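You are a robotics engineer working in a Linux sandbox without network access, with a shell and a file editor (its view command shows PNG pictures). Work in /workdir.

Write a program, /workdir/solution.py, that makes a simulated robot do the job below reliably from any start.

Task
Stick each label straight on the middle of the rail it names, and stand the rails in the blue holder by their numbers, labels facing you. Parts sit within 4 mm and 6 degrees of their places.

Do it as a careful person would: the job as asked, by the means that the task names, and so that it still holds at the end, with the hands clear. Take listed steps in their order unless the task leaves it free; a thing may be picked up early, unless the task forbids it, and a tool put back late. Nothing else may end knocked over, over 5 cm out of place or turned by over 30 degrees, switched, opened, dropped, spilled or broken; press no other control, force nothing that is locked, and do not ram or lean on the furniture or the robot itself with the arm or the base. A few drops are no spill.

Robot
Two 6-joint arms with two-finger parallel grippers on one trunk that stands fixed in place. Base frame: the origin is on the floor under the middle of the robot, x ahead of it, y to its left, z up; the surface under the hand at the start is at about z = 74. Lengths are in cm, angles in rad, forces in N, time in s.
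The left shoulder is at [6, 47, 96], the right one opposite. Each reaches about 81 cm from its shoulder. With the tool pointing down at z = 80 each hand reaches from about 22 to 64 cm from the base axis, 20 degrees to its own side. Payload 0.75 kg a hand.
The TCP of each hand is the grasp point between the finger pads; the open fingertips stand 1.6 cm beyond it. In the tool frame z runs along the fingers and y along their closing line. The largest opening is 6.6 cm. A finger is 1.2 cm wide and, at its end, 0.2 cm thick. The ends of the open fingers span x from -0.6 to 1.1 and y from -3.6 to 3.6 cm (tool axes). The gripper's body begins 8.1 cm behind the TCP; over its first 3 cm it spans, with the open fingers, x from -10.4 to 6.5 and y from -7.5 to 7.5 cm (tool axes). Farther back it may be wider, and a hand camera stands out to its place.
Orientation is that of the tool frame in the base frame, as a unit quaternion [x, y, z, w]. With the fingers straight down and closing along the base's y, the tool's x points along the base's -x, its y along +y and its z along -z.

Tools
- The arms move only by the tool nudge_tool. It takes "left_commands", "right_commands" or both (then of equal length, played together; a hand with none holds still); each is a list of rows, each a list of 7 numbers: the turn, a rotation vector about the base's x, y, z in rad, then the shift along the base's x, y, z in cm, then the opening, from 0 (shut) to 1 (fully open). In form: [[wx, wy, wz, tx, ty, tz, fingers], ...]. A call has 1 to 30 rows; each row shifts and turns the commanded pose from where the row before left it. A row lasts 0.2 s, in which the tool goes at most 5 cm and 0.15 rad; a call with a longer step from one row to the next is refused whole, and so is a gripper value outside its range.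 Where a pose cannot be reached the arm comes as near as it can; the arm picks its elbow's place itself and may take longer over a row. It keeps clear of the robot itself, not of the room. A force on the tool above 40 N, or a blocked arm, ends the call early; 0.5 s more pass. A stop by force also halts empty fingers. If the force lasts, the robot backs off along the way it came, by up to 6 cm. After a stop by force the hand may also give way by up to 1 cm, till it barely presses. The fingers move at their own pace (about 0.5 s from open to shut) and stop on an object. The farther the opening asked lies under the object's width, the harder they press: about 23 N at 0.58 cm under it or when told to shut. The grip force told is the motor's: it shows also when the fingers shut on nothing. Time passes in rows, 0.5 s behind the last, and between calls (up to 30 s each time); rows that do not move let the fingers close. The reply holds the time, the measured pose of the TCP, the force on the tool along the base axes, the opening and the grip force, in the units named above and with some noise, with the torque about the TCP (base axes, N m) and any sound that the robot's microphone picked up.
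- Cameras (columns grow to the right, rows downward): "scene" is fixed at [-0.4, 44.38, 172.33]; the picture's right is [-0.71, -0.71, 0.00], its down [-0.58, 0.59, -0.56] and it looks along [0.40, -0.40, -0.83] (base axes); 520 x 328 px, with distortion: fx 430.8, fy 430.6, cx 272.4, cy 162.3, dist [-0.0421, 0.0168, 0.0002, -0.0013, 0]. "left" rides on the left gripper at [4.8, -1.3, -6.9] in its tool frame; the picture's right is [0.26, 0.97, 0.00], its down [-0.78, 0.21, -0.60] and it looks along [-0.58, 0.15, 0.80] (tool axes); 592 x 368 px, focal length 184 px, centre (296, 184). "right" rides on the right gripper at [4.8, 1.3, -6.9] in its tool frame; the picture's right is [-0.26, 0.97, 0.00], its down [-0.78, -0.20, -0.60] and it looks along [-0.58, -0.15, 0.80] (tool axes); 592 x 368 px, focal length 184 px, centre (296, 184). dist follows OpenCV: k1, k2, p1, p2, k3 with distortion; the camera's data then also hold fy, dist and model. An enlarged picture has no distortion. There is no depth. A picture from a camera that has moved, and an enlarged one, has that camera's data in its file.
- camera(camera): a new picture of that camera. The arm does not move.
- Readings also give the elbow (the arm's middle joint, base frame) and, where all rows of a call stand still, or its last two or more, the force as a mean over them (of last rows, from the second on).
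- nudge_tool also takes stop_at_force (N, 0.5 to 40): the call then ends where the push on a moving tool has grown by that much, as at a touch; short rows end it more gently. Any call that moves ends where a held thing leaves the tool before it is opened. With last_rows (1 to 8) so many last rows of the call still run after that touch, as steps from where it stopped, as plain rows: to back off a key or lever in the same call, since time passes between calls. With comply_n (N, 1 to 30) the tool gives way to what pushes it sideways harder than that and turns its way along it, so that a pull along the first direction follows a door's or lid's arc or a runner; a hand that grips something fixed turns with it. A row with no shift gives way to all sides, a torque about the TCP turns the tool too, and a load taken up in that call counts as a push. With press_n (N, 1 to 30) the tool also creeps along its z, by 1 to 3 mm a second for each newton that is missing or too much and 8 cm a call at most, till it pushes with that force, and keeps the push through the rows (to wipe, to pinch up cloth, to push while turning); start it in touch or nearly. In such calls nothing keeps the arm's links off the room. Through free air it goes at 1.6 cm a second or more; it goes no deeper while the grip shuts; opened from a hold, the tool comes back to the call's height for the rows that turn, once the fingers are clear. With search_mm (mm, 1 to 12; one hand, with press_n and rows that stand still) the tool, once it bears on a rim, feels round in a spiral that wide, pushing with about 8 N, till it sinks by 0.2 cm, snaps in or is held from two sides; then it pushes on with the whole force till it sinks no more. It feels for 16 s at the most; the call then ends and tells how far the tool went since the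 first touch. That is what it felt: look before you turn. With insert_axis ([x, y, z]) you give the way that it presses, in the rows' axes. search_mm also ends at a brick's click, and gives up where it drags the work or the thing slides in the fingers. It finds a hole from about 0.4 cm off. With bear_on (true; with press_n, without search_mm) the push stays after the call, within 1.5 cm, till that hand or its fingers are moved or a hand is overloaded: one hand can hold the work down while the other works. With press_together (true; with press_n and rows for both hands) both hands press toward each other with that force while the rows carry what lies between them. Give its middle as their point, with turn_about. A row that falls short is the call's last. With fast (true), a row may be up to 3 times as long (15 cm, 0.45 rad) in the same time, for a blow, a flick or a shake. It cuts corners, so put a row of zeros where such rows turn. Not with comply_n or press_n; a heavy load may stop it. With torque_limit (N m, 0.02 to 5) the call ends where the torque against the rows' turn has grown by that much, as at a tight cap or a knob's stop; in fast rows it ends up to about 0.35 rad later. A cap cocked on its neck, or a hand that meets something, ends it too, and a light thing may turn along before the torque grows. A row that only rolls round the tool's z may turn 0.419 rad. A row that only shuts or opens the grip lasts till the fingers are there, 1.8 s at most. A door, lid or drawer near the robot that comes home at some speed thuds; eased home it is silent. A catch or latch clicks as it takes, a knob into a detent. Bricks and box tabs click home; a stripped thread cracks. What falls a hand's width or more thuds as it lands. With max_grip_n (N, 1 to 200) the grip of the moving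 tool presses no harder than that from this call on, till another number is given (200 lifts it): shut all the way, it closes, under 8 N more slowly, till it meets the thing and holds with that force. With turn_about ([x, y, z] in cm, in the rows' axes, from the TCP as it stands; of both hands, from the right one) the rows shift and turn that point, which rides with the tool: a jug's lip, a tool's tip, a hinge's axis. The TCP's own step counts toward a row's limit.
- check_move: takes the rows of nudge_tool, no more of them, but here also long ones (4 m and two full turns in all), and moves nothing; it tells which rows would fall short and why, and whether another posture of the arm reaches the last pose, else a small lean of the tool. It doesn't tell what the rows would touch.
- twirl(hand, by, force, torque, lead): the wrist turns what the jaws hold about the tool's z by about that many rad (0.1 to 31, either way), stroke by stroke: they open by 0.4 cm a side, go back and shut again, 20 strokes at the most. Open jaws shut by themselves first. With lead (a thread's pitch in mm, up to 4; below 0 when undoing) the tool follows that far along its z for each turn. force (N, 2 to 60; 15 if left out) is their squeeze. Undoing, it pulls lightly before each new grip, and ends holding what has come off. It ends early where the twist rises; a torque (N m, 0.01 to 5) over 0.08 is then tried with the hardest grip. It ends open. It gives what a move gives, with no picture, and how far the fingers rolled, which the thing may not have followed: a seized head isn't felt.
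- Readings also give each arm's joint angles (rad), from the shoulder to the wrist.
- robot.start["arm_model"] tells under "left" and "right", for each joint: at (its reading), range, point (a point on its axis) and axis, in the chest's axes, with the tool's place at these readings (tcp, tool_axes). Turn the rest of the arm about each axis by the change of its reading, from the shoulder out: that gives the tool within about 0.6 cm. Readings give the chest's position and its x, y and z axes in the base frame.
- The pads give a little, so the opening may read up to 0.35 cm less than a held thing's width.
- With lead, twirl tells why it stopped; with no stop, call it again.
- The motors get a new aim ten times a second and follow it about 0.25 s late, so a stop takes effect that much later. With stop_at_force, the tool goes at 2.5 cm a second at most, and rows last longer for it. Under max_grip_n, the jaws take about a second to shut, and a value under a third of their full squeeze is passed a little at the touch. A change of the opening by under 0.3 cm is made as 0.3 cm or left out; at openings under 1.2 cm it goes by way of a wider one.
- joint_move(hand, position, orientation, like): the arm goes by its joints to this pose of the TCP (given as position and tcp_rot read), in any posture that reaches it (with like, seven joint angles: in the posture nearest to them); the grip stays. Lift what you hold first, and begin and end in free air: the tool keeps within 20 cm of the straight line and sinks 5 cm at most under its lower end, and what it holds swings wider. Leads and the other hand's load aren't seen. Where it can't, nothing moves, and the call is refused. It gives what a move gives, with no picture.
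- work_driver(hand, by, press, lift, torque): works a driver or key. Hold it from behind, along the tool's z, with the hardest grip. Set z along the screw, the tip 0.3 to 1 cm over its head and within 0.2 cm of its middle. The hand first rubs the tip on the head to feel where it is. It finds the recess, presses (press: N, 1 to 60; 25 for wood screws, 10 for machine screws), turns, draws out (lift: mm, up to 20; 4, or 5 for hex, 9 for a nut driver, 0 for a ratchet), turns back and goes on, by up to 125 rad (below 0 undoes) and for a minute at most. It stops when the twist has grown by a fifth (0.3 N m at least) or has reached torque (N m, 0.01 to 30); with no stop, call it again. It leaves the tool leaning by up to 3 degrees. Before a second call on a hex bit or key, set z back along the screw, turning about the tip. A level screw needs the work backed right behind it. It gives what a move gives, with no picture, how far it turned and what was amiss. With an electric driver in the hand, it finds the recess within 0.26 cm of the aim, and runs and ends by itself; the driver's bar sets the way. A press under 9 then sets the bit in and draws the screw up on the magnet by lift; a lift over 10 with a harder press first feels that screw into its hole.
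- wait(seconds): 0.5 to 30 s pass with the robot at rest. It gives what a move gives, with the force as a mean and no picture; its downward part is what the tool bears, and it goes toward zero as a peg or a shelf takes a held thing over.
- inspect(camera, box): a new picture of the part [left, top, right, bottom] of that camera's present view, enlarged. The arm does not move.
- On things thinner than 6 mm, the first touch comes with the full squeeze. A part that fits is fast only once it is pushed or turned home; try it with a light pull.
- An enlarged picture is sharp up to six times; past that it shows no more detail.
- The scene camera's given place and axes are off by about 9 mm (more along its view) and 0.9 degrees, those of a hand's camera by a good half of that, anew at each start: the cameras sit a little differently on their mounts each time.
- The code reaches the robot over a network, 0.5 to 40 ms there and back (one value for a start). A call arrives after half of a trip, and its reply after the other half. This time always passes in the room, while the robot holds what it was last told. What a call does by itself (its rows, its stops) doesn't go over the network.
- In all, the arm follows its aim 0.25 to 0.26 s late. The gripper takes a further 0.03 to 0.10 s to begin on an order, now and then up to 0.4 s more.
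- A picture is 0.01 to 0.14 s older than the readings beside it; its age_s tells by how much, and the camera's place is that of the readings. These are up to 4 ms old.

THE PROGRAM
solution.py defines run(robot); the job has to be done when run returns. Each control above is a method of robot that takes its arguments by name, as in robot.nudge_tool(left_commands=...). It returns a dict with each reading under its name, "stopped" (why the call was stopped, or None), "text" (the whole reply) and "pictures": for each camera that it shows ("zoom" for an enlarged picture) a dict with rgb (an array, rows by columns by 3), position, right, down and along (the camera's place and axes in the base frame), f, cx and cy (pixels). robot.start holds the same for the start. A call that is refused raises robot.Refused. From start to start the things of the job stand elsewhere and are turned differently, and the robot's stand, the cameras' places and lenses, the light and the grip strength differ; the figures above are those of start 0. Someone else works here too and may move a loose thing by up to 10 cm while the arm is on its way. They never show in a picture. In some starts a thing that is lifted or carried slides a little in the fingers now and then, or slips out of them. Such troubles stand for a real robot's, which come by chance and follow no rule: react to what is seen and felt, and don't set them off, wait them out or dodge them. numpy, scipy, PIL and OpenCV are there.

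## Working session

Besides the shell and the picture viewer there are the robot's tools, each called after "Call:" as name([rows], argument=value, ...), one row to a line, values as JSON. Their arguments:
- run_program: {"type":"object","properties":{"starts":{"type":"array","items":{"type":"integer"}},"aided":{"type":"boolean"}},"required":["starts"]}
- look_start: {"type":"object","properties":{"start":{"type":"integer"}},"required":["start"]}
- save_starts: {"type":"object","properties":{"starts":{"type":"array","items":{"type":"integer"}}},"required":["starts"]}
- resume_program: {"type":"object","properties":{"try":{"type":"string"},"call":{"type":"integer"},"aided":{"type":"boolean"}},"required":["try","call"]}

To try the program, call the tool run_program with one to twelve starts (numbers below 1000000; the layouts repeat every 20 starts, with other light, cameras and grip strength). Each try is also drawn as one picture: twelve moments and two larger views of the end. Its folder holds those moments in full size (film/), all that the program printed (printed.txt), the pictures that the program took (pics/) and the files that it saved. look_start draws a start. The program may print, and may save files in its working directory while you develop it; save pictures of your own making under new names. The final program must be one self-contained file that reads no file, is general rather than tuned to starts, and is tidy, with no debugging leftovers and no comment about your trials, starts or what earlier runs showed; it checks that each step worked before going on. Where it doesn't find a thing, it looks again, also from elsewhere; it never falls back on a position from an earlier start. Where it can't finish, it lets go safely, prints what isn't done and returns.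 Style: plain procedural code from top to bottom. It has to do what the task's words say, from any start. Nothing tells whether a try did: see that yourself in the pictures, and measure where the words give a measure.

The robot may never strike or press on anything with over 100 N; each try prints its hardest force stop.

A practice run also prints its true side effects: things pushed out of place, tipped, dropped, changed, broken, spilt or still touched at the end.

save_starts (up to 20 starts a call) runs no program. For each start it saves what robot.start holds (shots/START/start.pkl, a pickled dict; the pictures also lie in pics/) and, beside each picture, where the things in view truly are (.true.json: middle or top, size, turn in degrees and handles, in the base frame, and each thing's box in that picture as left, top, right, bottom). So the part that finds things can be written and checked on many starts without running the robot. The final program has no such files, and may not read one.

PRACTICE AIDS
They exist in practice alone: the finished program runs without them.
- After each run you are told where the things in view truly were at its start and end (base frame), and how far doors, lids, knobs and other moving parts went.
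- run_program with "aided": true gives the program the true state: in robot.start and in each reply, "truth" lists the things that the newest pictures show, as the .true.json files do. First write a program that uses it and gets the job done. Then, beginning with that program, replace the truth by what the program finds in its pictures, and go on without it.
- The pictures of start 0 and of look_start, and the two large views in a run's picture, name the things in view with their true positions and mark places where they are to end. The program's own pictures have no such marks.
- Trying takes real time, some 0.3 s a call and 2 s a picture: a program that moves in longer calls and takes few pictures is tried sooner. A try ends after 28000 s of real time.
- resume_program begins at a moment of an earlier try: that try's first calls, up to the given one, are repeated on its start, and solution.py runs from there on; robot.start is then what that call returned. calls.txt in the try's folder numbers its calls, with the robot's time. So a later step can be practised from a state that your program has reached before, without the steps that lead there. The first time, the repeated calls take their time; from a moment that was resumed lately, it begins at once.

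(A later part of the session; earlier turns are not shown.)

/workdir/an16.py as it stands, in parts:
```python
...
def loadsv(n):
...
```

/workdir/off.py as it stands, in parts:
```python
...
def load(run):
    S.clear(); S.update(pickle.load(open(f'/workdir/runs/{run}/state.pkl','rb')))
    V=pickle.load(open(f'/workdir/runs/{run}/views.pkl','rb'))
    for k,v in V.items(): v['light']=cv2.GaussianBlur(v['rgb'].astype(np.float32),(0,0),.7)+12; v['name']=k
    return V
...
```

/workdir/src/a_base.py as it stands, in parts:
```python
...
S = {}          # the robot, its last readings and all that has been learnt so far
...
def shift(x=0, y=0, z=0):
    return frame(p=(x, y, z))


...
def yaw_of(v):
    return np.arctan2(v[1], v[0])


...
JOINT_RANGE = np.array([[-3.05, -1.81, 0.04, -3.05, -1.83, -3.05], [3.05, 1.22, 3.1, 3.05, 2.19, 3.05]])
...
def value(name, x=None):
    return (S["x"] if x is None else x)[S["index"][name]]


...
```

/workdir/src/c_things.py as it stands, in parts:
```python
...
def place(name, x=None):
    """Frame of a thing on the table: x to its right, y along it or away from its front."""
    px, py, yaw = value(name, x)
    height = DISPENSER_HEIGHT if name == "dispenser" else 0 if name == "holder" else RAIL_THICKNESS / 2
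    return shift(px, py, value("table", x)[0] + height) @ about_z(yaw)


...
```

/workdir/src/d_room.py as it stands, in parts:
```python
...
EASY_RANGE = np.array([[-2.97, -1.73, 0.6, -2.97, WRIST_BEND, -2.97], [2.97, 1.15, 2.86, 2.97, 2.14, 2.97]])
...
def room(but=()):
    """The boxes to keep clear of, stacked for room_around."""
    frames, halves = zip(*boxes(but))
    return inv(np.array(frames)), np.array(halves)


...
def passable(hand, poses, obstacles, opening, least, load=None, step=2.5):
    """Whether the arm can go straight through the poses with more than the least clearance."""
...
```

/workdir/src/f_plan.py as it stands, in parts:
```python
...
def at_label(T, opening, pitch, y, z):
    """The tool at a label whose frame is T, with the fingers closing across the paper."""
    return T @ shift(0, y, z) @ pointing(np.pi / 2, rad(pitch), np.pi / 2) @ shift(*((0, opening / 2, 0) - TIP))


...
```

```bash
cd /workdir && cat src/g_rails.py src/i_job.py src/dev.py exp_job.py exp_pick.py
```

```text
# ---------------------------------------------------------------- handling the rails

def check_place(hand, name, planned):
    """Measure a thing that the hand is about to work on; it has to be where the plan has it."""
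    here = tool_pose(hand)
    seen = sight(look(hand), name)
    if not seen:
        slide(hand, shift(z=3) @ here, within=None)
        search(name, [hand] + [other for other in HANDS if other != hand])
    off = difference(planned, place(name))
    say("check", name, off[[0, 1, 5]].round(2), seen)  # DEV
    if S["where"][name] != "table" or norm(off[:2]) > 1.5 or norm(off[3:]) > 0.12:
        raise Trouble(f"the {name} is not where it was")
    if not seen:
        take_turn(hand)
        travel(hand, here, 0.15)


def grips(hand, name):
    """Whether the rail is between the fingers; if not, it has to be looked for."""
    if abs(gap(hand) - RAIL_WIDTH) < 0.35:
        return True
    if S["where"][name] == hand:
        set_place(name, pose(name))
    S["lost"].add(name)
    return False


def check_grip(hand, name):
    if not grips(hand, name):
        raise Trouble(f"the {name} rail is not in the fingers")


def mask_held(view, name):
    cover(view, view["hidden"], apply(inv(mount(view["hand"])) @ in_hand(), corners(shape(name)[0][1])), 2)
    return view


def sight_held(hand, name, box=None):
    """Measure how the rail lies in the hand; returns the picture, or None if it doesn't show that."""
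    check_grip(hand, name)
    view = look(hand, box)
    for scale, share in ((1, 0.86), (4, 0.75), (1, 0.6)):
        add_unknown("slip", value("slip") * (0, 1, 1, 1, 0, 0), (0.05, 0.25 * scale, 0.15 * scale, 0.04 * scale, 0.01, 0.01))
        if measure(view, in_sight(view, name, pose(name), model_of(name)), lambda x: inv(mount(hand, x)) @ in_hand(x),
                   ["slip", hand + " camera"], view["hidden"], least=(40, share)):
            say("slip", value("slip").round(2))  # DEV
            return view
    say("held rail not measured")  # DEV
    return None


def take(hand, name, G):
    """Grip a lying rail across its width."""
    planned = place(name)
    take_turn(hand)
    set_grip(hand, FULL_GAP)
    travel(hand, UP @ planned @ G)
    check_place(hand, name, planned)
    slide(hand, shift(z=2.4) @ place(name) @ G, within=0.15)
    check_place(hand, name, place(name))
    if not creep(hand, place(name) @ G):
        raise Trouble(f"the fingers met something at the {name} rail")
    set_grip(hand, 0)
    show("shut", hand)  # DEV
    check_grip(hand, name)
    S["where"][name], S["grasp"], S["way"] = hand, G, [place(name)]
    add_unknown("slip", np.zeros(6), np.zeros(6))


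def put_down(hand, name, T):
    """Lay the held rail at T, from over it, and let go."""
    sight_held(hand, name)
    slide(hand, shift(z=1.2) @ T @ inv(in_hand()), within=0.25)
    slide(hand, shift(z=0.05) @ T @ inv(in_hand()), step=1.0, within=None)
    check_grip(hand, name)
    set_place(name, pose(name))
    set_grip(hand, FULL_GAP)
    slide(hand, UP @ tool_pose(hand), within=None)
    check_place(hand, name, place(name))


def put_back(hand, name):
    """Take a held rail back the way it came and let go of it."""
    check_grip(hand, name)
    nearest = 1 + np.argmin([norm(difference(pose(name), T) * (1, 1, 1, 15, 15, 15)) for T in S["way"][1:]])
    travel(hand, S["way"][nearest] @ inv(in_hand()))
    slide(hand, *[T @ inv(in_hand()) for T in S["way"][nearest:0:-1]], step=2.0, within=None)
    put_down(hand, name, S["way"][0])


def carry(name, hand, G, lift, goal):
    planned = place(name)
    take(hand, name, G)
    S["way"] += [place(name) @ inv(planned) @ T for T in lift]
    slide(hand, *[T @ G for T in S["way"][1:]], step=2.0, within=None)
    sight_held(hand, name)
    travel(hand, UP @ goal @ G)
    put_down(hand, name, goal)


def depth_in_pocket(hand, name):
    """Measure the held rail and the holder: how far the rail's lower end is under the holder's top."""
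    view = sight_held(hand, name, FINGER_BOX)
    if view is None:
        raise Trouble(f"can't see how the {name} rail lies in the hand")
    if not refine(mask_held(view, name), "holder"):
        refine(mask_held(look(hand), name), "holder")
    say("end", apply(inv(over_pocket(name, 0) @ shift(y=-RAIL_LENGTH[name] / 2)) @ pose(name), (0, -RAIL_LENGTH[name] / 2, 0)).round(2), S["reading"][hand + "_ft_force"])  # DEV
    return over_pocket(name, 0)[2, 3] - pose(name)[2, 3]


def insert(hand, name):
    """Line the rail up over its pocket and lower it; where it catches on the rim, lift it and try
    again a little aside."""
    for x, z in ((0, 0), (0, 0), (0, 1), (0, -1), (1, 0), (-1, 0), (1, 1), (-1, -1), (1, -1), (-1, 1)):
        aside = shift(0.45 * x, 0, 0.4 * z)
        for height in (1.2, 0.7):
            slide(hand, over_pocket(name, height) @ aside @ inv(in_hand()), step=1.0, within=0.12 * height)
            depth_in_pocket(hand, name)
        for height in (0.45, 0.2, -0.05):
            slide(hand, over_pocket(name, height) @ aside @ inv(in_hand()), within=None)
        for depth in (0.9, 2.4, HOLDER_HEIGHT - POCKET_FLOOR):
            slide(hand, over_pocket(name, -depth) @ aside @ inv(in_hand()), step=1.0, within=None)
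            if depth_in_pocket(hand, name) < 0.7 * depth - 0.15:
                break
        else:
            return
    raise Trouble(f"the {name} rail won't go into its pocket")


def stand(name, hand, G, twist, drag):
    """Take a rail by its top end, raise it and lower it into its pocket."""
    take(hand, name, G)
    poses = raising(name, place(name), twist, drag)
    S["way"] = poses + way_to_holder(name, poses[-1])
    slide(hand, *[T @ G for T in poses[1:]], step=2.0, within=None)
    depth_in_pocket(hand, name)
    slide(hand, *[T @ inv(in_hand()) for T in way_to_holder(name, poses[-1])], step=2.0, within=None)
    depth_in_pocket(hand, name)
    insert(hand, name)
    set_grip(hand, 6.3)
    S["where"][name] = "holder"
    slide(hand, tool_pose(hand) @ shift(z=-4), within=None)
    if not is_standing(look(hand), name):
        S["lost"].add(name)
        raise Trouble(f"the {name} rail doesn't stand in its pocket")


# ---------------------------------------------------------------- the job

def advance(name):
    """Take the next step with a rail: carry it to a place that suits, label it, or stand it."""
    if name not in S["where"] or name in S["lost"]:
        search(name, ["right", "left"])
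        return S["lost"].discard(name)
    if S["where"][name] in HANDS:
        return put_back(S["where"][name], name)
    grasps = end_grasps(name)

    def can_stand(T):
        return plan_standing(name, T, grasps)

    def labels(T):
        return can_label(name, T)

    def suits_both(T):
        return labels(T) and can_stand(T)

    needs = [(can_stand, None)] if name in S["on rail"] else [(suits_both, 800), (labels, None)]
    for suits, tries in needs:
        T = next((T for T in directions(name, place(name)) if suits(T)), None)
        if T is None:
            if plan := plan_carry(name, suits, tries):
                say("carry", name, plan[0], plan[3][:2, 3].round(0))  # DEV
                return carry(name, *plan)
        elif name in S["on rail"]:
            return stand(name, *can_stand(T))
        else:
            value(name)[2] = yaw_of(T[:2, 0])
            if S["label in hand"] != name:
                pick_label(name)
            stick_label(name)
            return press_label(name)
    raise DeadEnd(f"no way to handle the {name} rail where it lies")


def recover():
    """After a setback: note a rail that has left the working hand, and get that hand up and free."""
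    hand = S.get("working", "right")
    for name in held_by(hand):
        if grips(hand, name):
            return
    if not (hand == "right" and S["label in hand"]) and gap(hand) > 1:
        set_grip(hand, min(gap(hand) + 1, FULL_GAP))
    path = line(hand, [tool_pose(hand), shift(z=3) @ tool_pose(hand)])
    if path:
        follow(hand, path)


def work():
    """Do the rails one by one, the short ones first, so that no finger works beside a taller one."""
    setbacks = dict.fromkeys(RAIL_LENGTH, 0)
    for _ in range(80):
        todo = [name for name in RAIL_LENGTH if S["where"].get(name) != "holder" or name in S["lost"]]
        todo = held_by(S["working"]) or [name for name in todo if S["label in hand"] in (name, None)]
        name = min(todo, key=lambda n: setbacks[n] // 3, default=None)
        if name is None or setbacks[name] >= 12:
            return
        try:
            advance(name)
        except (Trouble, S["robot"].Refused) as trouble:
            if DEV.get("m", 0) > 10: return  # DEV
            say("SETBACK", trouble); mishap(name)  # DEV
            setbacks[name] += 3 if isinstance(trouble, DeadEnd) else 1
            recover()


def finish():
    """Set down what a hand may still hold, and take both hands out of the way."""
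    for hand in sorted(HANDS, key=lambda h: h != S.get("working")):
        if held_by(hand):
            play(hand, [[0, 0, 0, 0, 0, -1, 0]] * 30, stop_at_force=15)
            set_grip(hand, FULL_GAP)
            recover()
        park(hand)


def run(robot):
    begin(robot)
    for steps in ((survey, study_labels, work), (finish,)):
        try:
            for step in steps:
                step()
        except (Trouble, robot.Refused) as trouble:
            print("Stopped:", trouble)
    for name in RAIL_LENGTH:
        if name not in S["on rail"]:
            print(f"Not done: the {name} rail has no label.")
        elif name not in S["true"]:
            print(f"Not done: the label was not seen true on the middle of the {name} rail.")
        if S["where"].get(name) != "holder" or name in S["lost"]:
            print(f"Not done: the {name} rail is not in the holder.")


# ---- development helpers
import pickle
np.set_printoptions(precision=3,suppress=True,linewidth=170)
VIEWS={}; NOTES=[]; DEV=dict(n=0,tag='',save=True)
def log_view(v):
    DEV['n']+=1; v['name']=n=f"{DEV['n']:03d}{DEV['tag']}"; v['x']=S['x'].copy(); v['index']=dict(S['index']); VIEWS[n]=v
    if DEV['n']>30:
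        for k in list(VIEWS)[:-3]: VIEWS[k].pop('light',0); VIEWS[k].pop('kinds',0)
def note(v,model,fit,names,ok):
    what=[n for n in names if n not in HANDS and 'camera' not in n and n!='table'] or ['fingers']
    NOTES.append(f"{v.get('name')} {'+'.join(what)} {'ok' if ok else 'NO'} {fit['count']} {fit['share']:.2f}")
    v.setdefault('marks',[]).append((pixels(v,apply(fit['pose'],model[:,:3])),fit['good'],fit['seen'],ok))
def drawn(v):
    im=v['rgb'][...,::-1].copy()
    for uv,good,seen,ok in v.get('marks',[]):
        for j,u in enumerate(uv):
            col=((0,255,0) if ok else (0,255,255)) if good[j] else (0,0,255) if seen[j] else (255,0,0)
            if np.abs(u).max()<3000: cv2.circle(im,tuple(int(x) for x in u*16),10,col,-1,cv2.LINE_AA,4)
    return im
def proj(pic,P):
    d=np.atleast_2d(P)-pic['position']; z=d@pic['along']
    return np.stack([pic['f']*(d@pic['right'])/z+pic['cx'],pic['f']*(d@pic['down'])/z+pic['cy']],-1)
def zoom_scene(n,P,half=28):
    u,v=proj(DEV.get('scene') or S['robot'].start['pictures']['scene'],P)[0]; r=S['robot'].inspect(camera='scene',box=[int(b) for b in [max(0,u-half*1.58),max(0,v-half),min(520,u+half*1.58),min(328,v+half)]])
    cv2.imwrite(n+'.png',r['pictures']['zoom']['rgb'][...,::-1]); return r
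def truth(name,r=None):
    for t in (r or S['robot'].wait(seconds=.5)).get('truth',[]):
        if t['name']==name: return t
def dump():
    pickle.dump({k:v for k,v in S.items() if k not in('robot','views')},open('state.pkl','wb'))
    pickle.dump({n:{k:a for k,a in v.items() if k not in('light','kinds','marks')} for n,v in VIEWS.items()},open('views.pkl','wb'))
    for n,v in VIEWS.items(): cv2.imwrite(n+'.jpg',drawn(v),[cv2.IMWRITE_JPEG_QUALITY,92])
    open('notes.txt','w').write('\n'.join(NOTES)+'\n')
def say(*a): print(f"[{S['reading']['time']:.0f}s #{DEV['n']}]",*a,file=open('log.txt','a'))
def show(n,h='right'):
    r=S['reading']; say(n,tool_pose(h)[:3,3].round(2),r[h+'_ft_force'],'gap',r[h+'_finger_gap'],r[h+'_grip_force'],r['stopped'] or '',{k:v for k,v in r.items() if 'sound' in k or 'short' in k or 'heard' in k} or '')
def tell(name):
    t=truth(name); say('  truth',name,t and (t['centre'],t['yaw'],t['tilt'],t['foot_top_z']))
def both(n,h='right'):
    if not DEV.get('zoom'): return
    r=S['robot'].inspect(camera=h,box=[196,90,376,202]); k=DEV['z']=DEV.get('z',0)+1
    cv2.imwrite(f'z{k:02d}.png',r['pictures']['zoom']['rgb'][...,::-1]); zoom_scene(f'z{k:02d}s',apply(tool_pose(h),TIP),20); say('zoom',k,n)
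def label_truth(name):
    r=S['robot'].wait(seconds=.5); t=truth(name+' rail label',r); b=truth(name+' rail',r)
    if t and b:
        B=shift(*b['centre'])@about_z(rad(b['yaw'])); say('   TRUE label on rail',apply(inv(B),t['centre']).round(2),t['yaw']-b['yaw'],t['tilt'],t['foot_top_z'],'rail',b['centre'],b['yaw'])
def restore(robot,path):
    S.clear(); S.update(pickle.load(open(f'/workdir/runs/{path}/state.pkl','rb'))); S['robot']=robot; S['reading']=robot.wait(seconds=.5)
    DEV['scene']=robot.camera(camera='scene')['pictures']['scene']
def rail_error(name):
    r=S['robot'].wait(seconds=.5); b=truth(name+' rail',r); t=truth(name+' rail label',r)
    if not (b and t): return ''
    B=inv(place(name)); return 'rail true-est',apply(B,b['centre'])[:2].round(2).tolist(),b['centre'][:2],'label',(apply(B,t['centre'])-apply(B,b['centre'])).round(2).tolist()
def mishap(name):
    say('  reading',S['reading']['stopped'],[S['reading'][h+'_finger_gap'] for h in HANDS])
    DEV['m']=DEV.get('m',0)+1; r=S['robot'].inspect(camera='scene',box=[100,60,480,300]); cv2.imwrite(f"m{DEV['m']}.png",r['pictures']['zoom']['rgb'][...,::-1]); say('  truth',truth(name+' rail',r) and [truth(name+' rail',r)[k] for k in('centre','yaw','tilt')])
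def depth_truth(name):
    t=truth(name+' rail label')
    if t: say('depth',(3-(apply(inv(tool_pose('right')),t['centre'])-TIP)[2]).round(2),(apply(inv(tool_pose('right')),t['centre'])-TIP)[:2].round(2))
def restore_at(robot,path,k,table,labelled):
    restore(robot,path); v=pickle.load(open(f'/workdir/runs/{path}/views.pkl','rb'))[f'{k:03d}']; S['x'][:len(v['x'])]=v['x']
    for n in table: S['where'][n]='table'
    S['on rail']={n:ON_FACE for n in labelled}; S['lost']=set(); S['working']='right'
    for h in HANDS: S['grip'][h]=gap(h)/FULL_GAP; S['lead'][h]=np.zeros(6)
def end_truth(name,T):
    t=[a for a in S['reading'].get('truth',[]) if a['name']==name+' rail label']; tip=apply(inv(T)@tool_pose('right'),TIP-(0,gap('right')/2,0))
    say('rise',tip[1:].round(2))
    if t: t=t[0]; say('lifted',t['tilt'],(t['foot_top_z'][1]-81.55-tip[2]).round(2),apply(inv(T),t['centre'])[1].round(1))
def trace():
    if 'trace' not in DEV: return
    tr=DEV['trace']; name,T=tr[:2]; t=[a for a in S['reading'].get('truth',[]) if a['name']==name+' rail label']
    tip=apply(inv(T)@tool_pose('right'),TIP-(0,gap('right')/2,0))
    if len(tr)==2: tr.append(t and apply(inv(T),t[0]['centre'])[1])
    tr.append(f"{100*(tip[1]+3):.0f},{100*tip[2]:.0f}"+(f"|{10*(apply(inv(T),t[0]['centre'])[1]-tr[2]):.0f},{10*(t[0]['foot_top_z'][1]-81.6):.0f},{t[0]['tilt']:.0f}" if t else ''))
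job=run
def run(robot):
    try: job(robot)
    finally: dump()
def dispose(T):
    travel('right',at_label(T,*OVER_RAIL[0])); lead_label(T,[OVER_RAIL[2],laying(2.5),laying(1.3),PINNING[1]]); set_grip('right',1.25); lead_label(T,PINNING[-2:])
    S['label in hand']=None
    press(with_opening("right", [[0, 0, 0, *(tool_pose("right")[:3, 1] * -1.6), 0]], 6.4))
    slide("right", shift(z=5) @ tool_pose("right"), within=None)
def test(robot):
    begin(robot); survey(); study_labels()
    P=next(shift(z=-0.9)@T for T in free_places('grey') if can_label('grey',shift(z=-1.5)@T))
    for k,name in enumerate(RAIL_LENGTH):
        DEV['last']=(1.2,0.8)[k%2]
        for rep in range(3):
            try: pick_label(name)
            except Trouble as e: say('SETBACK',e); recover(); continue
            if k<3: dispose(P)
            break
def run(robot):
    try: test(robot)
    finally: dump()
```

```bash
cd /workdir && cat src/h_labels.py
```

```text
# ---------------------------------------------------------------- handling the labels

TOLERANCE = (0.4, 0.4, rad(6))      # of a label's place: across, along and in its turn
SLIDING_TILT = rad(7)               # a label that lies flatter than this has begun to stick
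HOVERING_TILT = rad(11)
LOOSE_TILT = rad(6)
TILT_PER_CM = rad(20)               # how its tilt follows the height of the fingertips


def lead_label(T, rows, within=None, step=3.0):
    """Go through rows of a move with a label, which lies or is to lie at T."""
    for row in rows:
        if not slide("right", at_label(T, *row), within=within, step=step, opening=row[0]):
            raise Trouble("the fingers met something at the label")
        trace()  # DEV


def label_frame(off):
    """The frame of a label whose upper end is off its goal by x, y and a turn."""
    return shift(off[0], off[1] + 3) @ about_z(off[2]) @ shift(y=-3)


def errors(T):
    return np.array([T[0, 3], T[1, 3], yaw_of(T[:2, 0])])


def left_on_liner(view, name):
    """Where a label lies on the dispenser, on which it may have slid forward; None if it isn't there."""
    for ahead in (0, 2.5, 5):
        slot = S["on liner"][name] @ shift(y=ahead)
        off = match_print(view, name, place("dispenser") @ slot)
        if off is not None:
            return slot @ label_frame(off)
    return None


def pick_label(name):
    """Get a fingertip under the label's free end, pinch it and peel it off the dispenser."""
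    take_turn("right")
    planned, slot = place("dispenser"), S["on liner"][name]
    for _ in range(2):                                  # the robot's check of a move holds only from near by
        pitch = plan_pick(name)
        if pitch is None or slot[1, 3] > OVERHANG - 0.6:
            raise DeadEnd(f"can't get at the {name} label")
        way_in, peeling = picking(pitch, 0.1 * min(S["missed"].get(name, 0), 3))
        set_grip("right", way_in[0][0])
        travel("right", at_label(planned @ slot, *way_in[0]))
    say("pick", name, pitch)  # DEV
    check_place("right", "dispenser", planned)
    lead_label(place("dispenser") @ slot, way_in[1:2], 0.12)
    check_place("right", "dispenser", place("dispenser"))
    T = place("dispenser") @ slot
    lead_label(T, in_steps(way_in[1:3]))
    DEV["trace"] = [name, T]; trace()  # DEV
    lead_label(T, way_in[3:4], step=0.4)
    lead_label(T, in_steps(way_in[3:]))
    say("trace", *DEV.pop("trace")[3:])  # DEV
    end_truth(name, T)  # DEV
    off = match_print(look("right"), name, T, (0, 0.2, 0.4))
    if off is not None and off[3] > LOOSE_TILT:         # off the liner, it lies too flat to be pinched
        lead_label(T, [np.add(way_in[-1], (0, 0, 0.8, 1.6))], step=0.3)
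        end_truth(name, T)  # DEV
    set_grip("right", 0)
    slide("right", *[at_label(T, *row) for row in peeling], within=None)
    view = look("right")
    depth_truth(name)  # DEV
    sight(view, "dispenser")
    left = left_on_liner(view, name)
    if left is not None:
        untouched = left[1, 3] - slot[1, 3] < 0.25
        S["on liner"][name], S["missed"][name] = left, untouched * (S["missed"].get(name, 0) + 1)
        raise Trouble(f"the {name} label stayed on the dispenser")
    del S["on liner"][name]
    S["label in hand"] = name


def sight_label(name, tilts=(0,)):
    """Measure a rail and the label on it; returns the label's frame on the rail's face and how
    steeply it rises behind its upper end, or None twice."""
    view = look("right")
    bare = dict(view, hidden=view["hidden"].copy())
    cover(bare, bare["hidden"], apply(inv(camera_pose(view)) @ place(name) @ ON_FACE, corners((2.3, 3.5, 0))))
    off = match_print(view, name, place(name) @ ON_FACE, tilts) if sight(bare, name) else None
    view["marks"] = bare.get("marks", [])  # DEV
    say("tip", apply(inv(place(name) @ ON_FACE) @ tool_pose("right"), TIP - (0, gap("right") / 2, 0)).round(2), rail_error(name))  # DEV
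    return (None, None) if off is None else (label_frame(off), off[3])


def aim_by(name, seen, row):
    """The frame in which a row brings the held label from where it is seen to the rail's middle."""
    x, y, yaw = errors(inv(place(name) @ ON_FACE @ seen) @ tool_pose("right") @ inv(at_label(np.eye(4), *row)))
    return shift(x, y) @ about_z(yaw)


def lay_label(name):
    """Lower the held label step by step.  While only its far edge touches it still slides, and is steered
    to the rail's middle; if it takes hold off the middle, it is peeled up again.  Returns the frame that
    the moves refer to, and the last row."""
    aim, z, lower = shift(y=0.5), 3.5, 3.3
    for attempt in range(36):
        lead_label(place(name) @ ON_FACE @ aim, in_steps([laying(z), laying(lower)]))
        seen, tilt = sight_label(name, (0.05, 0.25, 0.45, 0.65))
        z, laid = apply(inv(place(name) @ ON_FACE) @ tool_pose("right"), TIP)[2], lower == LAID_HEIGHT
        if seen is None:
            lower = z - 0.3
        else:
            worst = norm(errors(seen) / TOLERANCE)
            if not laid:
                aim = aim_by(name, seen, laying(z))
            if tilt > SLIDING_TILT and not laid:
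                ready = tilt < HOVERING_TILT + rad(2) and worst < 0.3 + attempt / 80
                lower = z - min((tilt - (rad(3) if ready else HOVERING_TILT)) / TILT_PER_CM, 0.5)
            elif worst < 0.55 + attempt / 100:
                lower = LAID_HEIGHT
            else:
                say("peel")  # DEV
                lead_label(place(name) @ ON_FACE @ seen @ aim, in_steps([laying(z), PEELING_UP]))
                z, lower, laid = 3.2, 3.0, False
        if laid:
            break
        lower = max(lower, LAID_HEIGHT)
    say("aim", errors(aim).round(2))  # DEV
    return aim, laying(z)


def bend_label(name, aim, rows):
    """Go through rows with a label that has taken hold; the fingers part and meet at rest."""
    for a, b in zip(rows, rows[1:]):
        if (a[0] == 0) != (b[0] == 0):
            set_grip("right", b[0])
        else:
            lead_label(place(name) @ ON_FACE @ aim, in_steps([a, b]))


def pin_label(name, aim, rows, allowed):
    """Curl the laid label's end up and bring the front finger down on it.  If it springs loose it is steered
    back; if it sticks farther off than the allowed share of the tolerance, it is peeled up again."""
    sprung = False
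    for k in range(1, len(rows)):
        bend_label(name, aim, rows[k - 1:k + 1])
        for _ in range(6):
            seen, tilt = sight_label(name, (0, 0.15))
            worst = 0 if seen is None else max(abs(errors(seen) / TOLERANCE))
            if worst < 0.4 or tilt < SLIDING_TILT:
                break
            say("steer")  # DEV
            aim, sprung = aim_by(name, seen, rows[k]), True
            creep("right", at_label(place(name) @ ON_FACE @ aim, *rows[k]))
        if DEV.get("undo") and k == DEV["undo"][0]: DEV["undo"].pop(0); worst = 9  # DEV
        if worst > allowed + 0.15 * (rows[k][0] > 0) and not sprung:
            say("peel back")  # DEV
            bend_label(name, aim, rows[k::-1] + [PEELING_UP])
            return False
    return True


def press(rows=()):
    """Bear down with the right hand, and keep that up through the rows."""
    play("right", [[0] * 6 + [S["grip"]["right"]]] * 6 + list(rows), press_n=4, insert_axis=[0, 0, -1])
    show("dab")  # DEV


def stick_label(name):
    """Lay the held label on its rail, pin it with the front finger and draw the other one off its glue."""
    planned = place(name)
    take_turn("right")
    set_grip("right", 0)
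    travel("right", at_label(planned @ ON_FACE, *OVER_RAIL[0]))
    check_place("right", name, planned)
    lead_label(place(name) @ ON_FACE, OVER_RAIL[1:2], 0.15)
    check_place("right", name, place(name))
    lead_label(place(name) @ ON_FACE, OVER_RAIL[2:])
    for allowed in (0.7, 0.75, 0.85, np.inf):
        aim, last = lay_label(name)
        if pin_label(name, aim, [last, *pinning(aim[1, 3])], allowed):
            break
    S["label in hand"], S["on rail"][name] = None, ON_FACE
    back = tool_pose("right")[:3, 1] * (PINNING[-1][0] - 6.4) / 2
    press(with_opening("right", [[0, 0, 0, *back, 0]], 6.4))
    sight_label(name, (0, 0.15))  # DEV
    slide("right", shift(z=2.5) @ tool_pose("right"), within=None)


def press_label(name):
    """Dab the label down all over, and measure where it sits."""
    sight_label(name)
    T = place(name) @ ON_FACE
    lead_label(T, [(1.2, 90, -0.6, 2)])
    for opening, x in ((1.2, 0), (2.8, 0), (4.8, 1.1), (4.8, -1.1)):
        lead_label(T @ shift(x), [(opening, 90, -opening / 2, z) for z in (1.2, 0.7, 0.3)])
        press()
        say("at", apply(inv(T) @ tool_pose("right"), TIP).round(2))  # DEV
        slide("right", shift(z=1.6) @ tool_pose("right"), within=None)
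        say("up", apply(inv(T) @ tool_pose("right"), TIP).round(2))  # DEV
    for pitch, z in ((90, 4), (90, 7), (75, 5), (100, 3)):
        lead_label(T, [(FULL_GAP, pitch, -FULL_GAP / 2, z)])
        seen, _ = sight_label(name)
        if seen is not None:
            S["on rail"][name] = ON_FACE @ seen
            if (abs(errors(seen)) < TOLERANCE).all():
                S["true"].add(name)
            say("LABEL", name, errors(seen).round(2))  # DEV
            break
    label_truth(name)  # DEV
```

```bash
cd /workdir && cat py.sh; cat off.py | head -50; cat pl1.py | head -40; ls shots | head -30; cat sp.py
```

```text
cd /workdir; OMP_NUM_THREADS=1 PYTHONPATH=/workdir:$PYTHONPATH python3 "$@"
import glob,sys,pickle,time
exec(''.join(open(f).read() for f in sorted(glob.glob('/workdir/src/[a-z]_*.py'))+['/workdir/src/dev.py']))
def load(run):
    S.clear(); S.update(pickle.load(open(f'/workdir/runs/{run}/state.pkl','rb')))
    V=pickle.load(open(f'/workdir/runs/{run}/views.pkl','rb'))
    for k,v in V.items(): v['light']=cv2.GaussianBlur(v['rgb'].astype(np.float32),(0,0),.7)+12; v['name']=k
    return V
def montage(ims,cols,scale=1,out='v/m1.png'):
    ims=[cv2.resize(i,None,fx=scale,fy=scale,interpolation=cv2.INTER_AREA) for i in ims]; h=max(i.shape[0] for i in ims); w=max(i.shape[1] for i in ims)
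    M=np.zeros((h*((len(ims)+cols-1)//cols),w*cols,3),np.uint8)
    for k,i in enumerate(ims): M[k//cols*h:k//cols*h+i.shape[0],k%cols*w:k%cols*w+i.shape[1]]=i
    cv2.imwrite(out,M)
PAL=np.array([(60,160,60),(30,50,110),(255,255,255),(0,160,255),(130,130,130),(255,60,0),(200,0,200),(0,0,0)],np.uint8)
import numpy as np,cv2,sys,glob
rows=[]
for d in sorted(glob.glob(f'runs/{sys.argv[1]}*')):
    D=np.load(d+'/hyst.npy'); ims=[]
    for j in range(6):
        im=np.full((260,300,3),255,np.uint8); e=D[:,j]-D[:,6+j]
        for g in (-.02,-.01,0,.01,.02): cv2.line(im,(0,int(130-g*5000)),(300,int(130-g*5000)),(200,200,200),1)
        P=np.c_[np.arange(len(e))*295/len(e),130-e*5000].astype(np.int32); cv2.polylines(im,[P],False,(200,0,0),1,cv2.LINE_AA); cv2.line(im,(299,0),(299,260),(0,0,0)); ims.append(im)
    rows.append(np.hstack(ims))
cv2.imwrite('v/m1.png',np.vstack(rows))
0
1
10
11
12
13
14
15
16
17
18
19
2
3
4
5
6
7
8
9
import sys,re,glob
full=len(sys.argv)>2
for d in sorted(glob.glob(f'runs/{sys.argv[1]}*')):
    out=[]
    for l in open(d+'/log.txt'):
        r=l.split(']',1)[1].strip(); v=[float(x) for x in re.findall(r'-?\d+\.?\d*',r)]
        if r.startswith('pick'): s=r[5:7]+r[-2:]; tr=['']; n=0
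        if r.startswith('trace'): tr=r.split()[1:]
        if r.startswith('lifted'): n+=1
        if r.startswith('depth'):
            bad=not 0<v[0]<1.5
            out.append(f"{s} {' '.join(tr) if bad or full else tr[-1]}{' up'*(n>1)} d{v[0]:.1f}"+('\n     ' if bad or full else ' ;'))
        if r.startswith('SETBACK') and 'stayed' not in r: out.append(r[8:40]+' ;')
    print(d[14:],*out)
```

View /workdir/start0/pics/000_scene.png

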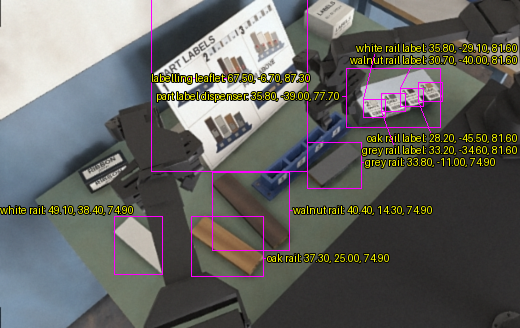

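```bash
cd /workdir && cat an18.py | head -30; ls shots/0 shots/0/pics; python3 -c "
import json
print(json.load(open('shots/0/pics/'+[f for f in __import__('os').listdir('shots/0/pics') if 'scene' in f and 'true' in f][0])))" | head -c 3000
```

```text
from an16 import *
from multiprocessing import Pool
import off; off.shortfall=lambda *a:0; off.say=lambda *a:0
def sim(n,perturb=0):
    loadsv(20+n%20); log=[]; extra=[]; t0=time.time(); im0=None
    rng=np.random.default_rng(n)
    if n>=20:
        for name in RAIL_LENGTH:
            v=value(name).copy()
            for _ in range(100):
                a=rng.uniform(0,6.3); r=rng.uniform(3,10); value(name)[:]=v+[r*np.cos(a),r*np.sin(a),rng.uniform(-.5,.5)]
                b=rail_balls(name,place(name))
                if room_around(b,room([name])).min()>.7 and on_map('to rim',b).min()>1: break
            else: value(name)[:]=v
    x0=S['x'].copy(); todo=list(RAIL_LENGTH); fails=0
    log.append(str([plan_pick(k) for k in S['on liner']]))
    while todo and fails<len(todo):
        name=todo[0]; gs=end_grasps(name); s=name[:3]+':'
        both=lambda T: can_label(name,T) and plan_standing(name,T,gs)
        lab=lambda T: can_label(name,T); st=lambda T: plan_standing(name,T,gs); labelled=name in S['on rail']
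        for k in range(6):
            if labelled:
                if p:=st(place(name)): s+='*'+p[0][0]+str(p[3]); S['where'][name]='holder'; todo.pop(0); fails=0; break
                p=plan_carry(name,st,None)
            else:
                Ts=directions(name,place(name))
                T=next((T for T in Ts if both(T)),None); p=None
                if T is None and not (p:=plan_carry(name,both,800)): T=next((T for T in Ts if lab(T)),None)
                if T is not None: set_place(name,T); labelled=True; S['on rail'][name]=ON_FACE; s+='#'; continue
                p=p or plan_carry(name,lab)
shots/0:
pics
start.pkl

shots/0/pics:
000_left.json
000_left.png
000_left.true.json
000_right.json
000_right.png
000_right.true.json
000_scene.json
000_scene.png
000_scene.true.json
{'time_s': 0.0, 'things': [{'name': 'walnut rail', 'centre': [40.4, 14.3, 74.9], 'size': [5.5, 24.0, 1.8], 'yaw': -94.0, 'tilt': 0, 'foot_top_z': [74.0, 75.8], 'box': [212, 172, 289, 250]}, {'name': 'walnut rail label', 'centre': [30.7, -40.0, 81.6], 'size': [4.0, 6.0, 0.0], 'yaw': -115.0, 'tilt': 0, 'foot_top_z': [81.5, 81.6], 'box': [400, 88, 423, 106]}, {'name': 'white rail', 'centre': [49.1, 38.4, 74.9], 'size': [5.5, 21.0, 1.8], 'yaw': -83.0, 'tilt': 0, 'foot_top_z': [74.0, 75.8], 'box': [114, 216, 162, 274]}, {'name': 'white rail label', 'centre': [35.8, -29.1, 81.6], 'size': [4.0, 6.0, 0.0], 'yaw': -115.0, 'tilt': 0, 'foot_top_z': [81.5, 81.6], 'box': [363, 99, 385, 117]}, {'name': 'oak rail', 'centre': [37.3, 25.0, 74.9], 'size': [5.5, 18.0, 1.8], 'yaw': -81.0, 'tilt': 0, 'foot_top_z': [74.0, 75.8], 'box': [191, 216, 263, 276]}, {'name': 'oak rail label', 'centre': [28.2, -45.5, 81.6], 'size': [4.0, 6.0, 0.0], 'yaw': -115.0, 'tilt': 0, 'foot_top_z': [81.5, 81.6], 'box': [418, 82, 442,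 101]}, {'name': 'grey rail', 'centre': [33.8, -11.0, 74.9], 'size': [5.5, 15.0, 1.8], 'yaw': -5.0, 'tilt': 0, 'foot_top_z': [74.0, 75.8], 'box': [307, 142, 361, 188]}, {'name': 'grey rail label', 'centre': [33.2, -34.6, 81.6], 'size': [4.0, 6.0, 0.0], 'yaw': -115.0, 'tilt': 0, 'foot_top_z': [81.5, 81.6], 'box': [381, 93, 405, 111]}, {'name': 'labelling leaflet', 'centre': [67.5, -6.7, 87.3], 'size': [42.0, 19.3, 26.5], 'yaw': -85.0, 'tilt': 0, 'foot_top_z': [74.0, 100.5], 'box': [151, -9, 307, 171]}, {'name': 'part label dispenser', 'centre': [35.8, -39.0, 77.7], 'size': [25.0, 9.5, 7.5], 'yaw': -115.0, 'tilt': 0, 'foot_top_z': [74.0, 81.5], 'box': [346, 68, 440, 127]}]}
```

```bash
cd /workdir && cat an16.py | head -20; cat > an33.py <<'E'
from an16 import *
import off; off.say=lambda *a:0
for n in range(20):
    loadsv(20+n); D=place('dispenser'); out=[]
    for name in S['on liner']:
        T=D@S['on liner'][name]; ob=room(); ok=[]
        for pitch in (20,25,30,35,40,45,50,55,60,65,70,75,80):
            rows=[(2.0,pitch,-3.8,3),(2.0,pitch,-3.6,-0.7),(2.0,pitch,-2.5,0.2),(0,pitch,-0.8,2.6),(0,max(pitch,50),0,9)]
            P=[at_label(T,*r) for r in rows]
            if passable('right',P,ob,2.0,0.1): ok.append(pitch)
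        out.append(f"{min(ok)}-{max(ok)}" if ok else '-')
    print(n,D[:2,3].round(0),np.degrees(yaw_of(D[:2,1])).round(0),out)
E
bash py.sh an33.py
```

```text
from off import *
def loadsv(n):
    S.clear(); S.update(pickle.load(open(f'v/sv{n}.pkl','rb')))
    green=cv2.morphologyEx(np.uint8(S['green']>0),cv2.MORPH_OPEN,np.ones((5,5)))
    _, parts, sizes, _ = cv2.connectedComponentsWithStats(green)
    top = np.zeros_like(green)
    cv2.fillConvexPoly(top, cv2.convexHull(cv2.findNonZero(np.uint8(parts == 1 + sizes[1:, 4].argmax()))), 1)
    clutter = top * (1 - green) * (S['other']>0)
    clutter = cv2.morphologyEx(np.uint8(clutter), cv2.MORPH_OPEN, np.ones((9, 9)))
    S["to rim"], S["to clutter"] = (cv2.distanceTransform(m, cv2.DIST_L2, 5) * CELL for m in (top, 1 - clutter))
    S['number']={'walnut':1,'white':2,'oak':3,'grey':4}; S['on liner']={n:label_slot(k) for n,k in {'white':0,'grey':1,'walnut':2,'oak':3}.items()}; S['label in hand']=None
def plan_img(extra=(),z=4):
    im=np.zeros((GRID.shape[0],GRID.shape[1],3),np.uint8); im[S['to rim']>0]=(60,120,60); im[S['to clutter']==0]=(200,0,200)
    im=cv2.resize(im,None,fx=2,fy=2,interpolation=cv2.INTER_NEAREST)
    px=lambda P:np.int32((np.atleast_2d(P)[:,:2]-GRID[0,0])*4)
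    col=dict(grey=(130,130,130),oak=(0,160,255),white=(255,255,255),walnut=(30,50,110),holder=(255,60,0),dispenser=(200,255,255))
    cv2.line(im,tuple(px([18,-60])[0]),tuple(px([18,60])[0]),(0,0,0),1)
    for h in HANDS: cv2.circle(im,tuple(px(SHOULDER[h])[0]),8,(0,0,255),-1)
    for n in S['where']:
        for B,half in shape(n): cv2.fillConvexPoly(im,cv2.convexHull(px(apply(pose(n)@B,corners(half)))),col[n])
0 [ 31. -37.] -25.0 ['25-80', '50-80', '50-80', '70-80']
1 [ 26. -51.] -26.0 ['50-80', '75-80', '80-80', '-']
2 [ 45. -58.] 7.0 ['70-80', '20-80', '20-80', '20-80']
3 [ 34. -44.] 22.0 ['75-80', '70-80', '45-80', '20-80']
4 [ 31. -47.] -6.0 ['70-80', '70-80', '75-80', '70-80']
5 [ 29. -44.] 7.0 ['70-80', '70-80', '70-80', '60-80']
6 [ 29. -49.] 5.0 ['70-80', '70-80', '65-80', '50-80']
7 [ 47. -60.] 3.0 ['70-80', '20-80', '20-80', '20-80']
8 [ 36. -49.] 6.0 ['75-80', '75-80', '50-80', '20-80']
9 [ 28. -56.] -17.0 ['65-80', '70-80', '70-80', '55-80']
10 [ 31. -45.] -13.0 ['50-80', '70-80', '70-80', '70-80']
11 [ 29. -56.] 34.0 ['75-80', '45-80', '25-80', '20-80']
12 [ 46. -47.] -14.0 ['65-80', '65-80', '70-80', '70-80']
13 [ 49. -51.] 20.0 ['20-80', '20-80', '20-80', '20-80']
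14 [ 39. -42.] 19.0 ['70-80', '70-80', '35-80', '20-80']
15 [ 53. -43.] 5.0 ['65-80', '65-80', '65-80', '65-80']
16 [ 33. -43.] 8.0 ['70-80', '75-80', '75-80', '50-80']
17 [ 44. -58.] -17.0 ['65-80', '70-80', '70-80', '20-80']
18 [ 43. -53.] -8.0 ['70-80', '70-80', '70-80', '20-80']
19 [ 37. -55.] 25.0 ['55-80', '20-80', '20-80', '20-80']
```

```bash
cd /workdir && cat > an33.py <<'E'
from an16 import *
import off; off.say=lambda *a:0
EASY_RANGE[:,3]=JOINT_RANGE[:,3]=EASY_RANGE[:,5]=JOINT_RANGE[:,5]=(-4,4); EASY_RANGE[1,4]=1.78
for n in range(20):
    loadsv(20+n); out=[]
    for push in (0,4):
      D=shift(push)@place('dispenser')
      value('dispenser')[0]+=push
      for name in S['on liner']:
        T=D@S['on liner'][name]; ob=room(); ok=''
        for pitch in (20,25,30,35,40,45,50,55,60,65,70,75,80):
            rows=[(2.0,pitch,-3.8,3),(2.0,pitch,-3.6,-0.7),(2.0,pitch,-2.5,0.2),(0,pitch,-0.8,2.6)]
            P=[at_label(T,*r) for r in rows]
            ok+='#' if passable('right',P,ob,2.0,0.1) else '.'
        out.append(ok)
      out.append('|')
    print(n,(D[:2,3]-(4,0)).round(0),np.degrees(yaw_of(D[:2,1])).round(0),*out)
E
bash py.sh an33.py
```

```text
0 [ 31. -37.] -25.0 .#########.## ......####.## ......####.## ..........### | ##########.## ##########.## ....#####.### .......##.### |
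1 [ 26. -51.] -26.0 ......###.### ...........## ............# ............. | ....#####.### .........#### ..........### ..........### |
2 [ 45. -58.] 7.0 ######....### ############# ############# ############# | ######...#### ############# ############# ############# |
3 [ 34. -44.] 22.0 ...........## ..........### .....######## ############# | ..........### .....##...### ############# ############# |
4 [ 31. -47.] -6.0 .......#..### ..........### ...........## ..........### | ....####.#### ...........## ...........## ..........### |
5 [ 29. -44.] 7.0 .........#### ..........### ..........### ........##### | .......#.#### ...........## ...........## ......####### |
6 [ 29. -49.] 5.0 ..........### ..........### .........#### ......####### | ..........### ..........### .......###### .....######## |
7 [ 47. -60.] 3.0 ######....### #######..#### ############# ############# | #####....#### ######..##### ############# ############# |
8 [ 36. -49.] 6.0 ...........## ...........## ......#...### ############# | ....##.....## .....#.....## ..#####...### ############# |
9 [ 28. -56.] -17.0 .........#### ..........### ..........### .......###### | .......#.#### ...........## ..........### ......####### |
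10 [ 31. -45.] -13.0 ......###.### ..........### ..........### ..........### | #########.### .....###.#### ..........### ..........### |
11 [ 29. -56.] 34.0 ...........## .....######## .############ ############# | ......####### .....######## ############# ############# |
12 [ 46. -47.] -14.0 #######.##### #######.##### ######....### #####.....### | #######.##### #######.##### ######...#### #####.....### |
13 [ 49. -51.] 20.0 ############# ############# ############# ############# | ############# ############# ############# ############# |
14 [ 39. -42.] 19.0 .....#....### .....#....### ...########## ############# | ..####....### .#####....### ############# ############# |
15 [ 53. -43.] 5.0 #####....#### #####....#### #####....#### #####....#### | #####...##### ####.....#### ####.....#### #####...##### |
16 [ 33. -43.] 8.0 ......##..### ...........## ...........## ......####### | ....###...### ...........## ...........## ...#####..### |
17 [ 44. -58.] -17.0 ######...#### ######....### ######....### ######...#### | ######..##### #####....#### #####....#### ######...#### |
18 [ 43. -53.] -8.0 ######....### #####.....### ######....### #######..#### | ######...#### #####.....### #####.....### ######...#### |
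19 [ 37. -55.] 25.0 .......###### ############# ############# ############# | ..########### ############# ############# ############# |
```

```bash
cd /workdir && python3 sp.py 070 full
```

```text
120 gr75 7,-115|0,0,0 42,25|1,10,0 40,26|1,9,0 48,32|1,11,0 36,30|1,9,0 28,27|0,8,0 35,20|0,9,0 41,24|1,9,0 35,26|1,9,0 24,25|0,7,0 25,25|0,7,0 35,28|0,9,0 25,21|0,7,0 46,45|1,10,0 d0.7
      oa75 17,-119|0,0,0 43,14|1,8,0 52,31|1,11,0 35,30|1,9,0 50,25|1,10,0 41,31|1,9,0 16,21|0,5,0 49,33|1,10,0 23,19|0,9,9 38,31|1,10,10 36,22|0,9,10 35,26|0,10,10 35,36|0,11,11 41,27|2,9,4 32,33|2,8,5 up d-5.7
      oa75 18,-124|0,3,3 48,24|1,12,13 65,29|1,13,15 51,32|1,13,13 50,20|8,3,2 48,31|8,3,2 49,30|8,3,2 33,26|8,3,2 40,23|8,3,2 47,33|8,3,2 40,22|8,3,2 43,33|8,3,2 30,18|8,3,2 54,40|8,3,2 31,27|8,3,2 d-6.0
      oa70 25,-97|0,3,2 62,31|1,14,15 61,38|1,15,16 46,30|0,12,13 43,30|4,0,0 46,34|4,0,0 30,25|4,0,0 23,29|4,0,0 45,27|4,0,0 40,36|4,0,0 d-5.8
      wh55 28,-59|0,0,0 25,22|1,4,0 20,17|1,4,5 45,30|1,7,8 43,35|1,8,9 36,20|1,6,7 45,32|1,8,6 40,28|1,7,0 d0.2
      wa75 2,-126|0,0,0 39,29|1,9,0 69,43|2,12,0 40,31|1,9,0 35,19|1,8,0 46,26|1,10,0 37,24|1,8,0 37,31|1,9,0 37,25|1,8,0 42,23|1,9,0 22,27|1,6,0 32,34|1,7,0 27,23|1,6,0 33,35|1,8,0 29,25|1,8,0 d0.6
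     
124 gr70 30,-98|0,0,0 44,21|1,9,0 55,28|2,10,0 29,25|1,7,0 13,14|1,5,0 31,32|1,8,0 29,27|1,8,0 41,39|1,9,0 32,18|1,7,0 d0.6
     
126 gr70 5,-113|0,0,0 48,33|1,10,0 69,49|2,13,0 34,23|1,9,0 35,32|1,9,0 44,31|1,10,0 55,38|1,11,0 38,33|1,9,0 35,25|1,9,0 d0.8
      oa65 22,-73|0,0,0 50,27|1,10,2 59,46|1,10,0 35,23|2,3,4 37,39|3,6,6 42,20|2,5,5 31,26|2,3,3 25,22|2,0,1 39,29|2,0,1 d-5.2
      oa65 23,-101|0,0,1 29,15|1,7,8 37,30|1,9,11 46,37|1,10,11 27,26|1,7,8 39,30|1,9,3 44,39|1,10,11 29,14|1,7,6 30,42|1,9,10 d0.4
      wh70 19,-96|0,0,0 56,39|2,14,16 52,35|2,13,15 62,60|2,16,18 43,31|1,11,12 30,21|1,10,11 44,48|2,12,12 24,15|1,9,9 53,48|3,12,12 up d0.4
      wa65 8,-94|0,0,0 39,37|1,9,0 65,42|2,11,0 43,43|1,9,0 26,23|1,7,0 30,21|1,7,0 48,45|2,11,0 49,37|1,10,0 45,28|1,9,0 d0.7
     
127 gr65 6,-105|0,0,0 28,-23|0,0,0 36,20|0,4,0 39,21|0,4,0 44,34|0,7,0 38,27|-1,6,6 54,44|1,8,8 40,25|1,4,1 d-5.5
      can't get at the grey label ; can't get at the grey label ; oa65 15,-89|0,0,0 38,-3|1,5,0 70,40|2,10,0 38,34|1,7,0 30,18|1,5,0 50,30|1,8,0 31,35|1,6,6 33,22|1,6,6 37,69|1,10,8 d0.9
     
128 gr75 8,-128|0,0,0 22,21|1,6,0 49,31|1,10,0 47,35|1,9,0 32,14|1,7,0 30,19|1,7,0 23,18|1,7,0 49,30|1,9,0 29,27|1,8,0 42,31|1,9,0 49,34|1,10,0 38,30|1,8,0 40,38|1,10,0 21,23|1,7,0 d0.7
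     
140 gr75 14,-124|0,0,0 36,2|0,8,0 51,20|1,10,0 36,20|0,8,0 34,28|0,8,0 35,30|0,8,0 30,10|0,7,0 25,13|0,6,0 34,24|0,8,0 41,28|1,9,0 28,35|0,8,0 36,25|0,9,0 37,31|1,9,0 27,18|0,7,0 d0.9
      oa75 4,-125|0,0,0 36,25|1,9,0 58,39|2,12,0 45,30|1,10,0 13,19|1,6,0 34,25|1,10,0 44,34|1,10,0 45,27|1,10,0 45,32|1,10,0 39,31|1,10,0 44,30|1,10,0 23,21|1,8,0 42,33|1,10,0 35,19|1,9,0 32,25|1,9,0 d0.8
      wh55 27,-59|0,0,0 33,16|1,5,0 32,32|1,7,0 23,18|3,0,0 43,35|3,0,0 32,15|3,0,0 30,15|3,0,0 32,30|3,0,0 d-4.5
      wh55 37,-60|0,0,0 48,17|0,4,4 55,26|0,5,1 44,29|0,4,5 35,13|0,1,1 53,32|0,0,0 47,28|0,0,0 50,29|0,0,0 d-4.5
      wh55 53,-97|0,0,0 58,-13|0,6,7 65,14|1,9,10 65,26|2,9,9 59,27|11,0,1 60,35|11,0,1 55,37|11,0,1 67,32|11,0,1 d-5.0
      wa75 19,-113|0,0,0 48,14|2,10,0 63,37|8,0,0 46,18|8,0,0 25,20|8,0,0 40,27|8,0,0 30,22|8,0,0 45,35|8,0,0 23,21|8,0,0 29,37|8,0,0 21,25|8,0,0 34,24|8,0,0 30,46|8,0,0 33,33|8,0,0 43,37|8,0,0 d-6.2
      wa75 15,-135|0,0,0 44,15|1,12,13 68,33|2,15,17 49,35|-1,15,13 48,19|0,14,12 42,28|13,0,0 40,22|13,0,0 55,40|13,0,0 36,34|13,0,0 41,27|13,0,0 44,27|13,0,0 43,40|13,0,0 41,27|13,0,0 52,32|13,0,0 55,43|13,0,0 d-6.3
      wa75 11,-130|0,0,0 42,3|1,9,6 57,54|1,15,17 51,30|1,13,14 29,19|0,9,10 40,35|1,11,13 32,23|1,9,11 36,28|1,10,12 39,28|1,11,11 29,24|0,9,10 34,29|1,10,10 42,31|1,12,14 38,39|1,12,14 47,47|1,12,15 24,20|-2,11,0 d1.1
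     
144 gr75 19,-120|0,0,0 40,27|1,9,0 52,30|2,10,0 45,18|1,10,0 33,14|1,9,0 37,21|1,9,0 39,27|2,10,0 28,22|1,9,0 33,25|1,9,0 32,32|1,8,0 19,15|1,6,0 48,46|2,11,0 24,17|1,7,0 31,39|1,9,0 d1.1
     
145 gr75 -4,-136|0,0,0 49,23|1,10,0 52,30|1,11,0 56,33|1,12,0 43,18|1,9,0 27,16|0,8,0 40,29|1,10,0 44,28|1,10,0 26,13|0,7,0 35,21|1,9,0 25,24|0,8,0 57,43|1,11,0 29,24|0,8,0 43,35|1,9,0 d0.8
      oa65 27,-99|0,0,0 45,12|2,7,7 45,36|2,8,8 39,12|2,4,4 41,27|2,6,6 39,26|2,5,5 42,35|2,7,7 36,26|2,4,4 40,27|4,0,0 d-5.4
      oa65 15,-98|0,0,0 29,17|0,5,6 49,29|0,10,12 48,28|0,10,11 37,20|0,7,8 42,22|0,9,9 34,25|0,8,9 18,20|0,5,6 21,19|0,5,6 d0.2
      wh70 20,-96|0,0,0 49,40|1,10,0 53,37|1,10,0 43,28|1,9,0 51,42|1,10,0 39,29|0,8,0 53,36|1,10,0 37,44|1,9,0 55,41|1,11,0 d1.0
      wa70 31,-92|0,0,0 62,32|1,11,0 58,33|1,11,0 41,23|1,8,0 36,37|0,8,0 16,21|0,4,0 21,20|0,6,0 48,51|1,11,0 53,36|1,10,0 47,45|1,10,0 d0.5
     
146 gr70 6,-120|0,0,0 32,9|1,8,0 66,38|2,13,0 44,24|1,10,0 43,33|1,10,0 40,25|1,9,0 14,16|0,6,0 35,26|1,9,0 43,32|1,10,0 d0.8
      oa65 31,-78|0,0,0 43,7|0,7,0 34,17|0,7,0 19,17|0,5,0 48,21|0,8,0 38,16|0,7,0 39,30|0,8,0 53,39|1,10,0 40,32|0,8,0 d1.2
      wh70 -0,-121|0,0,0 48,26|1,10,0 60,34|2,12,0 27,21|1,8,0 52,31|2,11,0 35,21|1,10,0 38,22|1,10,0 37,27|2,10,0 43,30|1,10,0 d0.8
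     
150 gr70 1,-113|0,0,0 26,13|1,7,0 50,32|1,10,0 31,21|1,7,0 45,37|1,10,0 49,33|1,10,0 47,43|1,10,0 43,19|1,9,0 41,32|1,10,0 d1.0
      oa75 10,-126|0,0,0 55,23|1,12,0 66,41|2,13,0 38,21|1,9,0 33,16|0,8,0 24,15|0,7,0 44,30|1,10,0 38,28|1,9,0 48,37|1,11,0 31,22|0,9,0 30,23|0,9,0 38,38|1,9,0 36,26|0,9,0 39,26|1,10,0 37,35|1,9,0 d1.5
      wh75 9,-134|0,0,0 47,24|2,10,0 60,40|2,12,0 32,15|1,9,0 42,15|2,9,0 37,25|1,9,0 40,26|1,9,0 4,9|1,4,0 27,34|1,8,0 21,25|1,6,0 33,25|1,8,0 38,39|1,9,0 28,25|1,7,0 30,27|1,9,0 d0.9
      wa70 19,-90|0,0,0 45,32|1,10,0 55,30|2,11,0 57,36|2,12,0 50,34|1,10,0 44,28|1,9,0 35,33|1,8,0 18,18|0,6,0 22,26|1,6,0 47,34|1,10,0 d0.7
     
```

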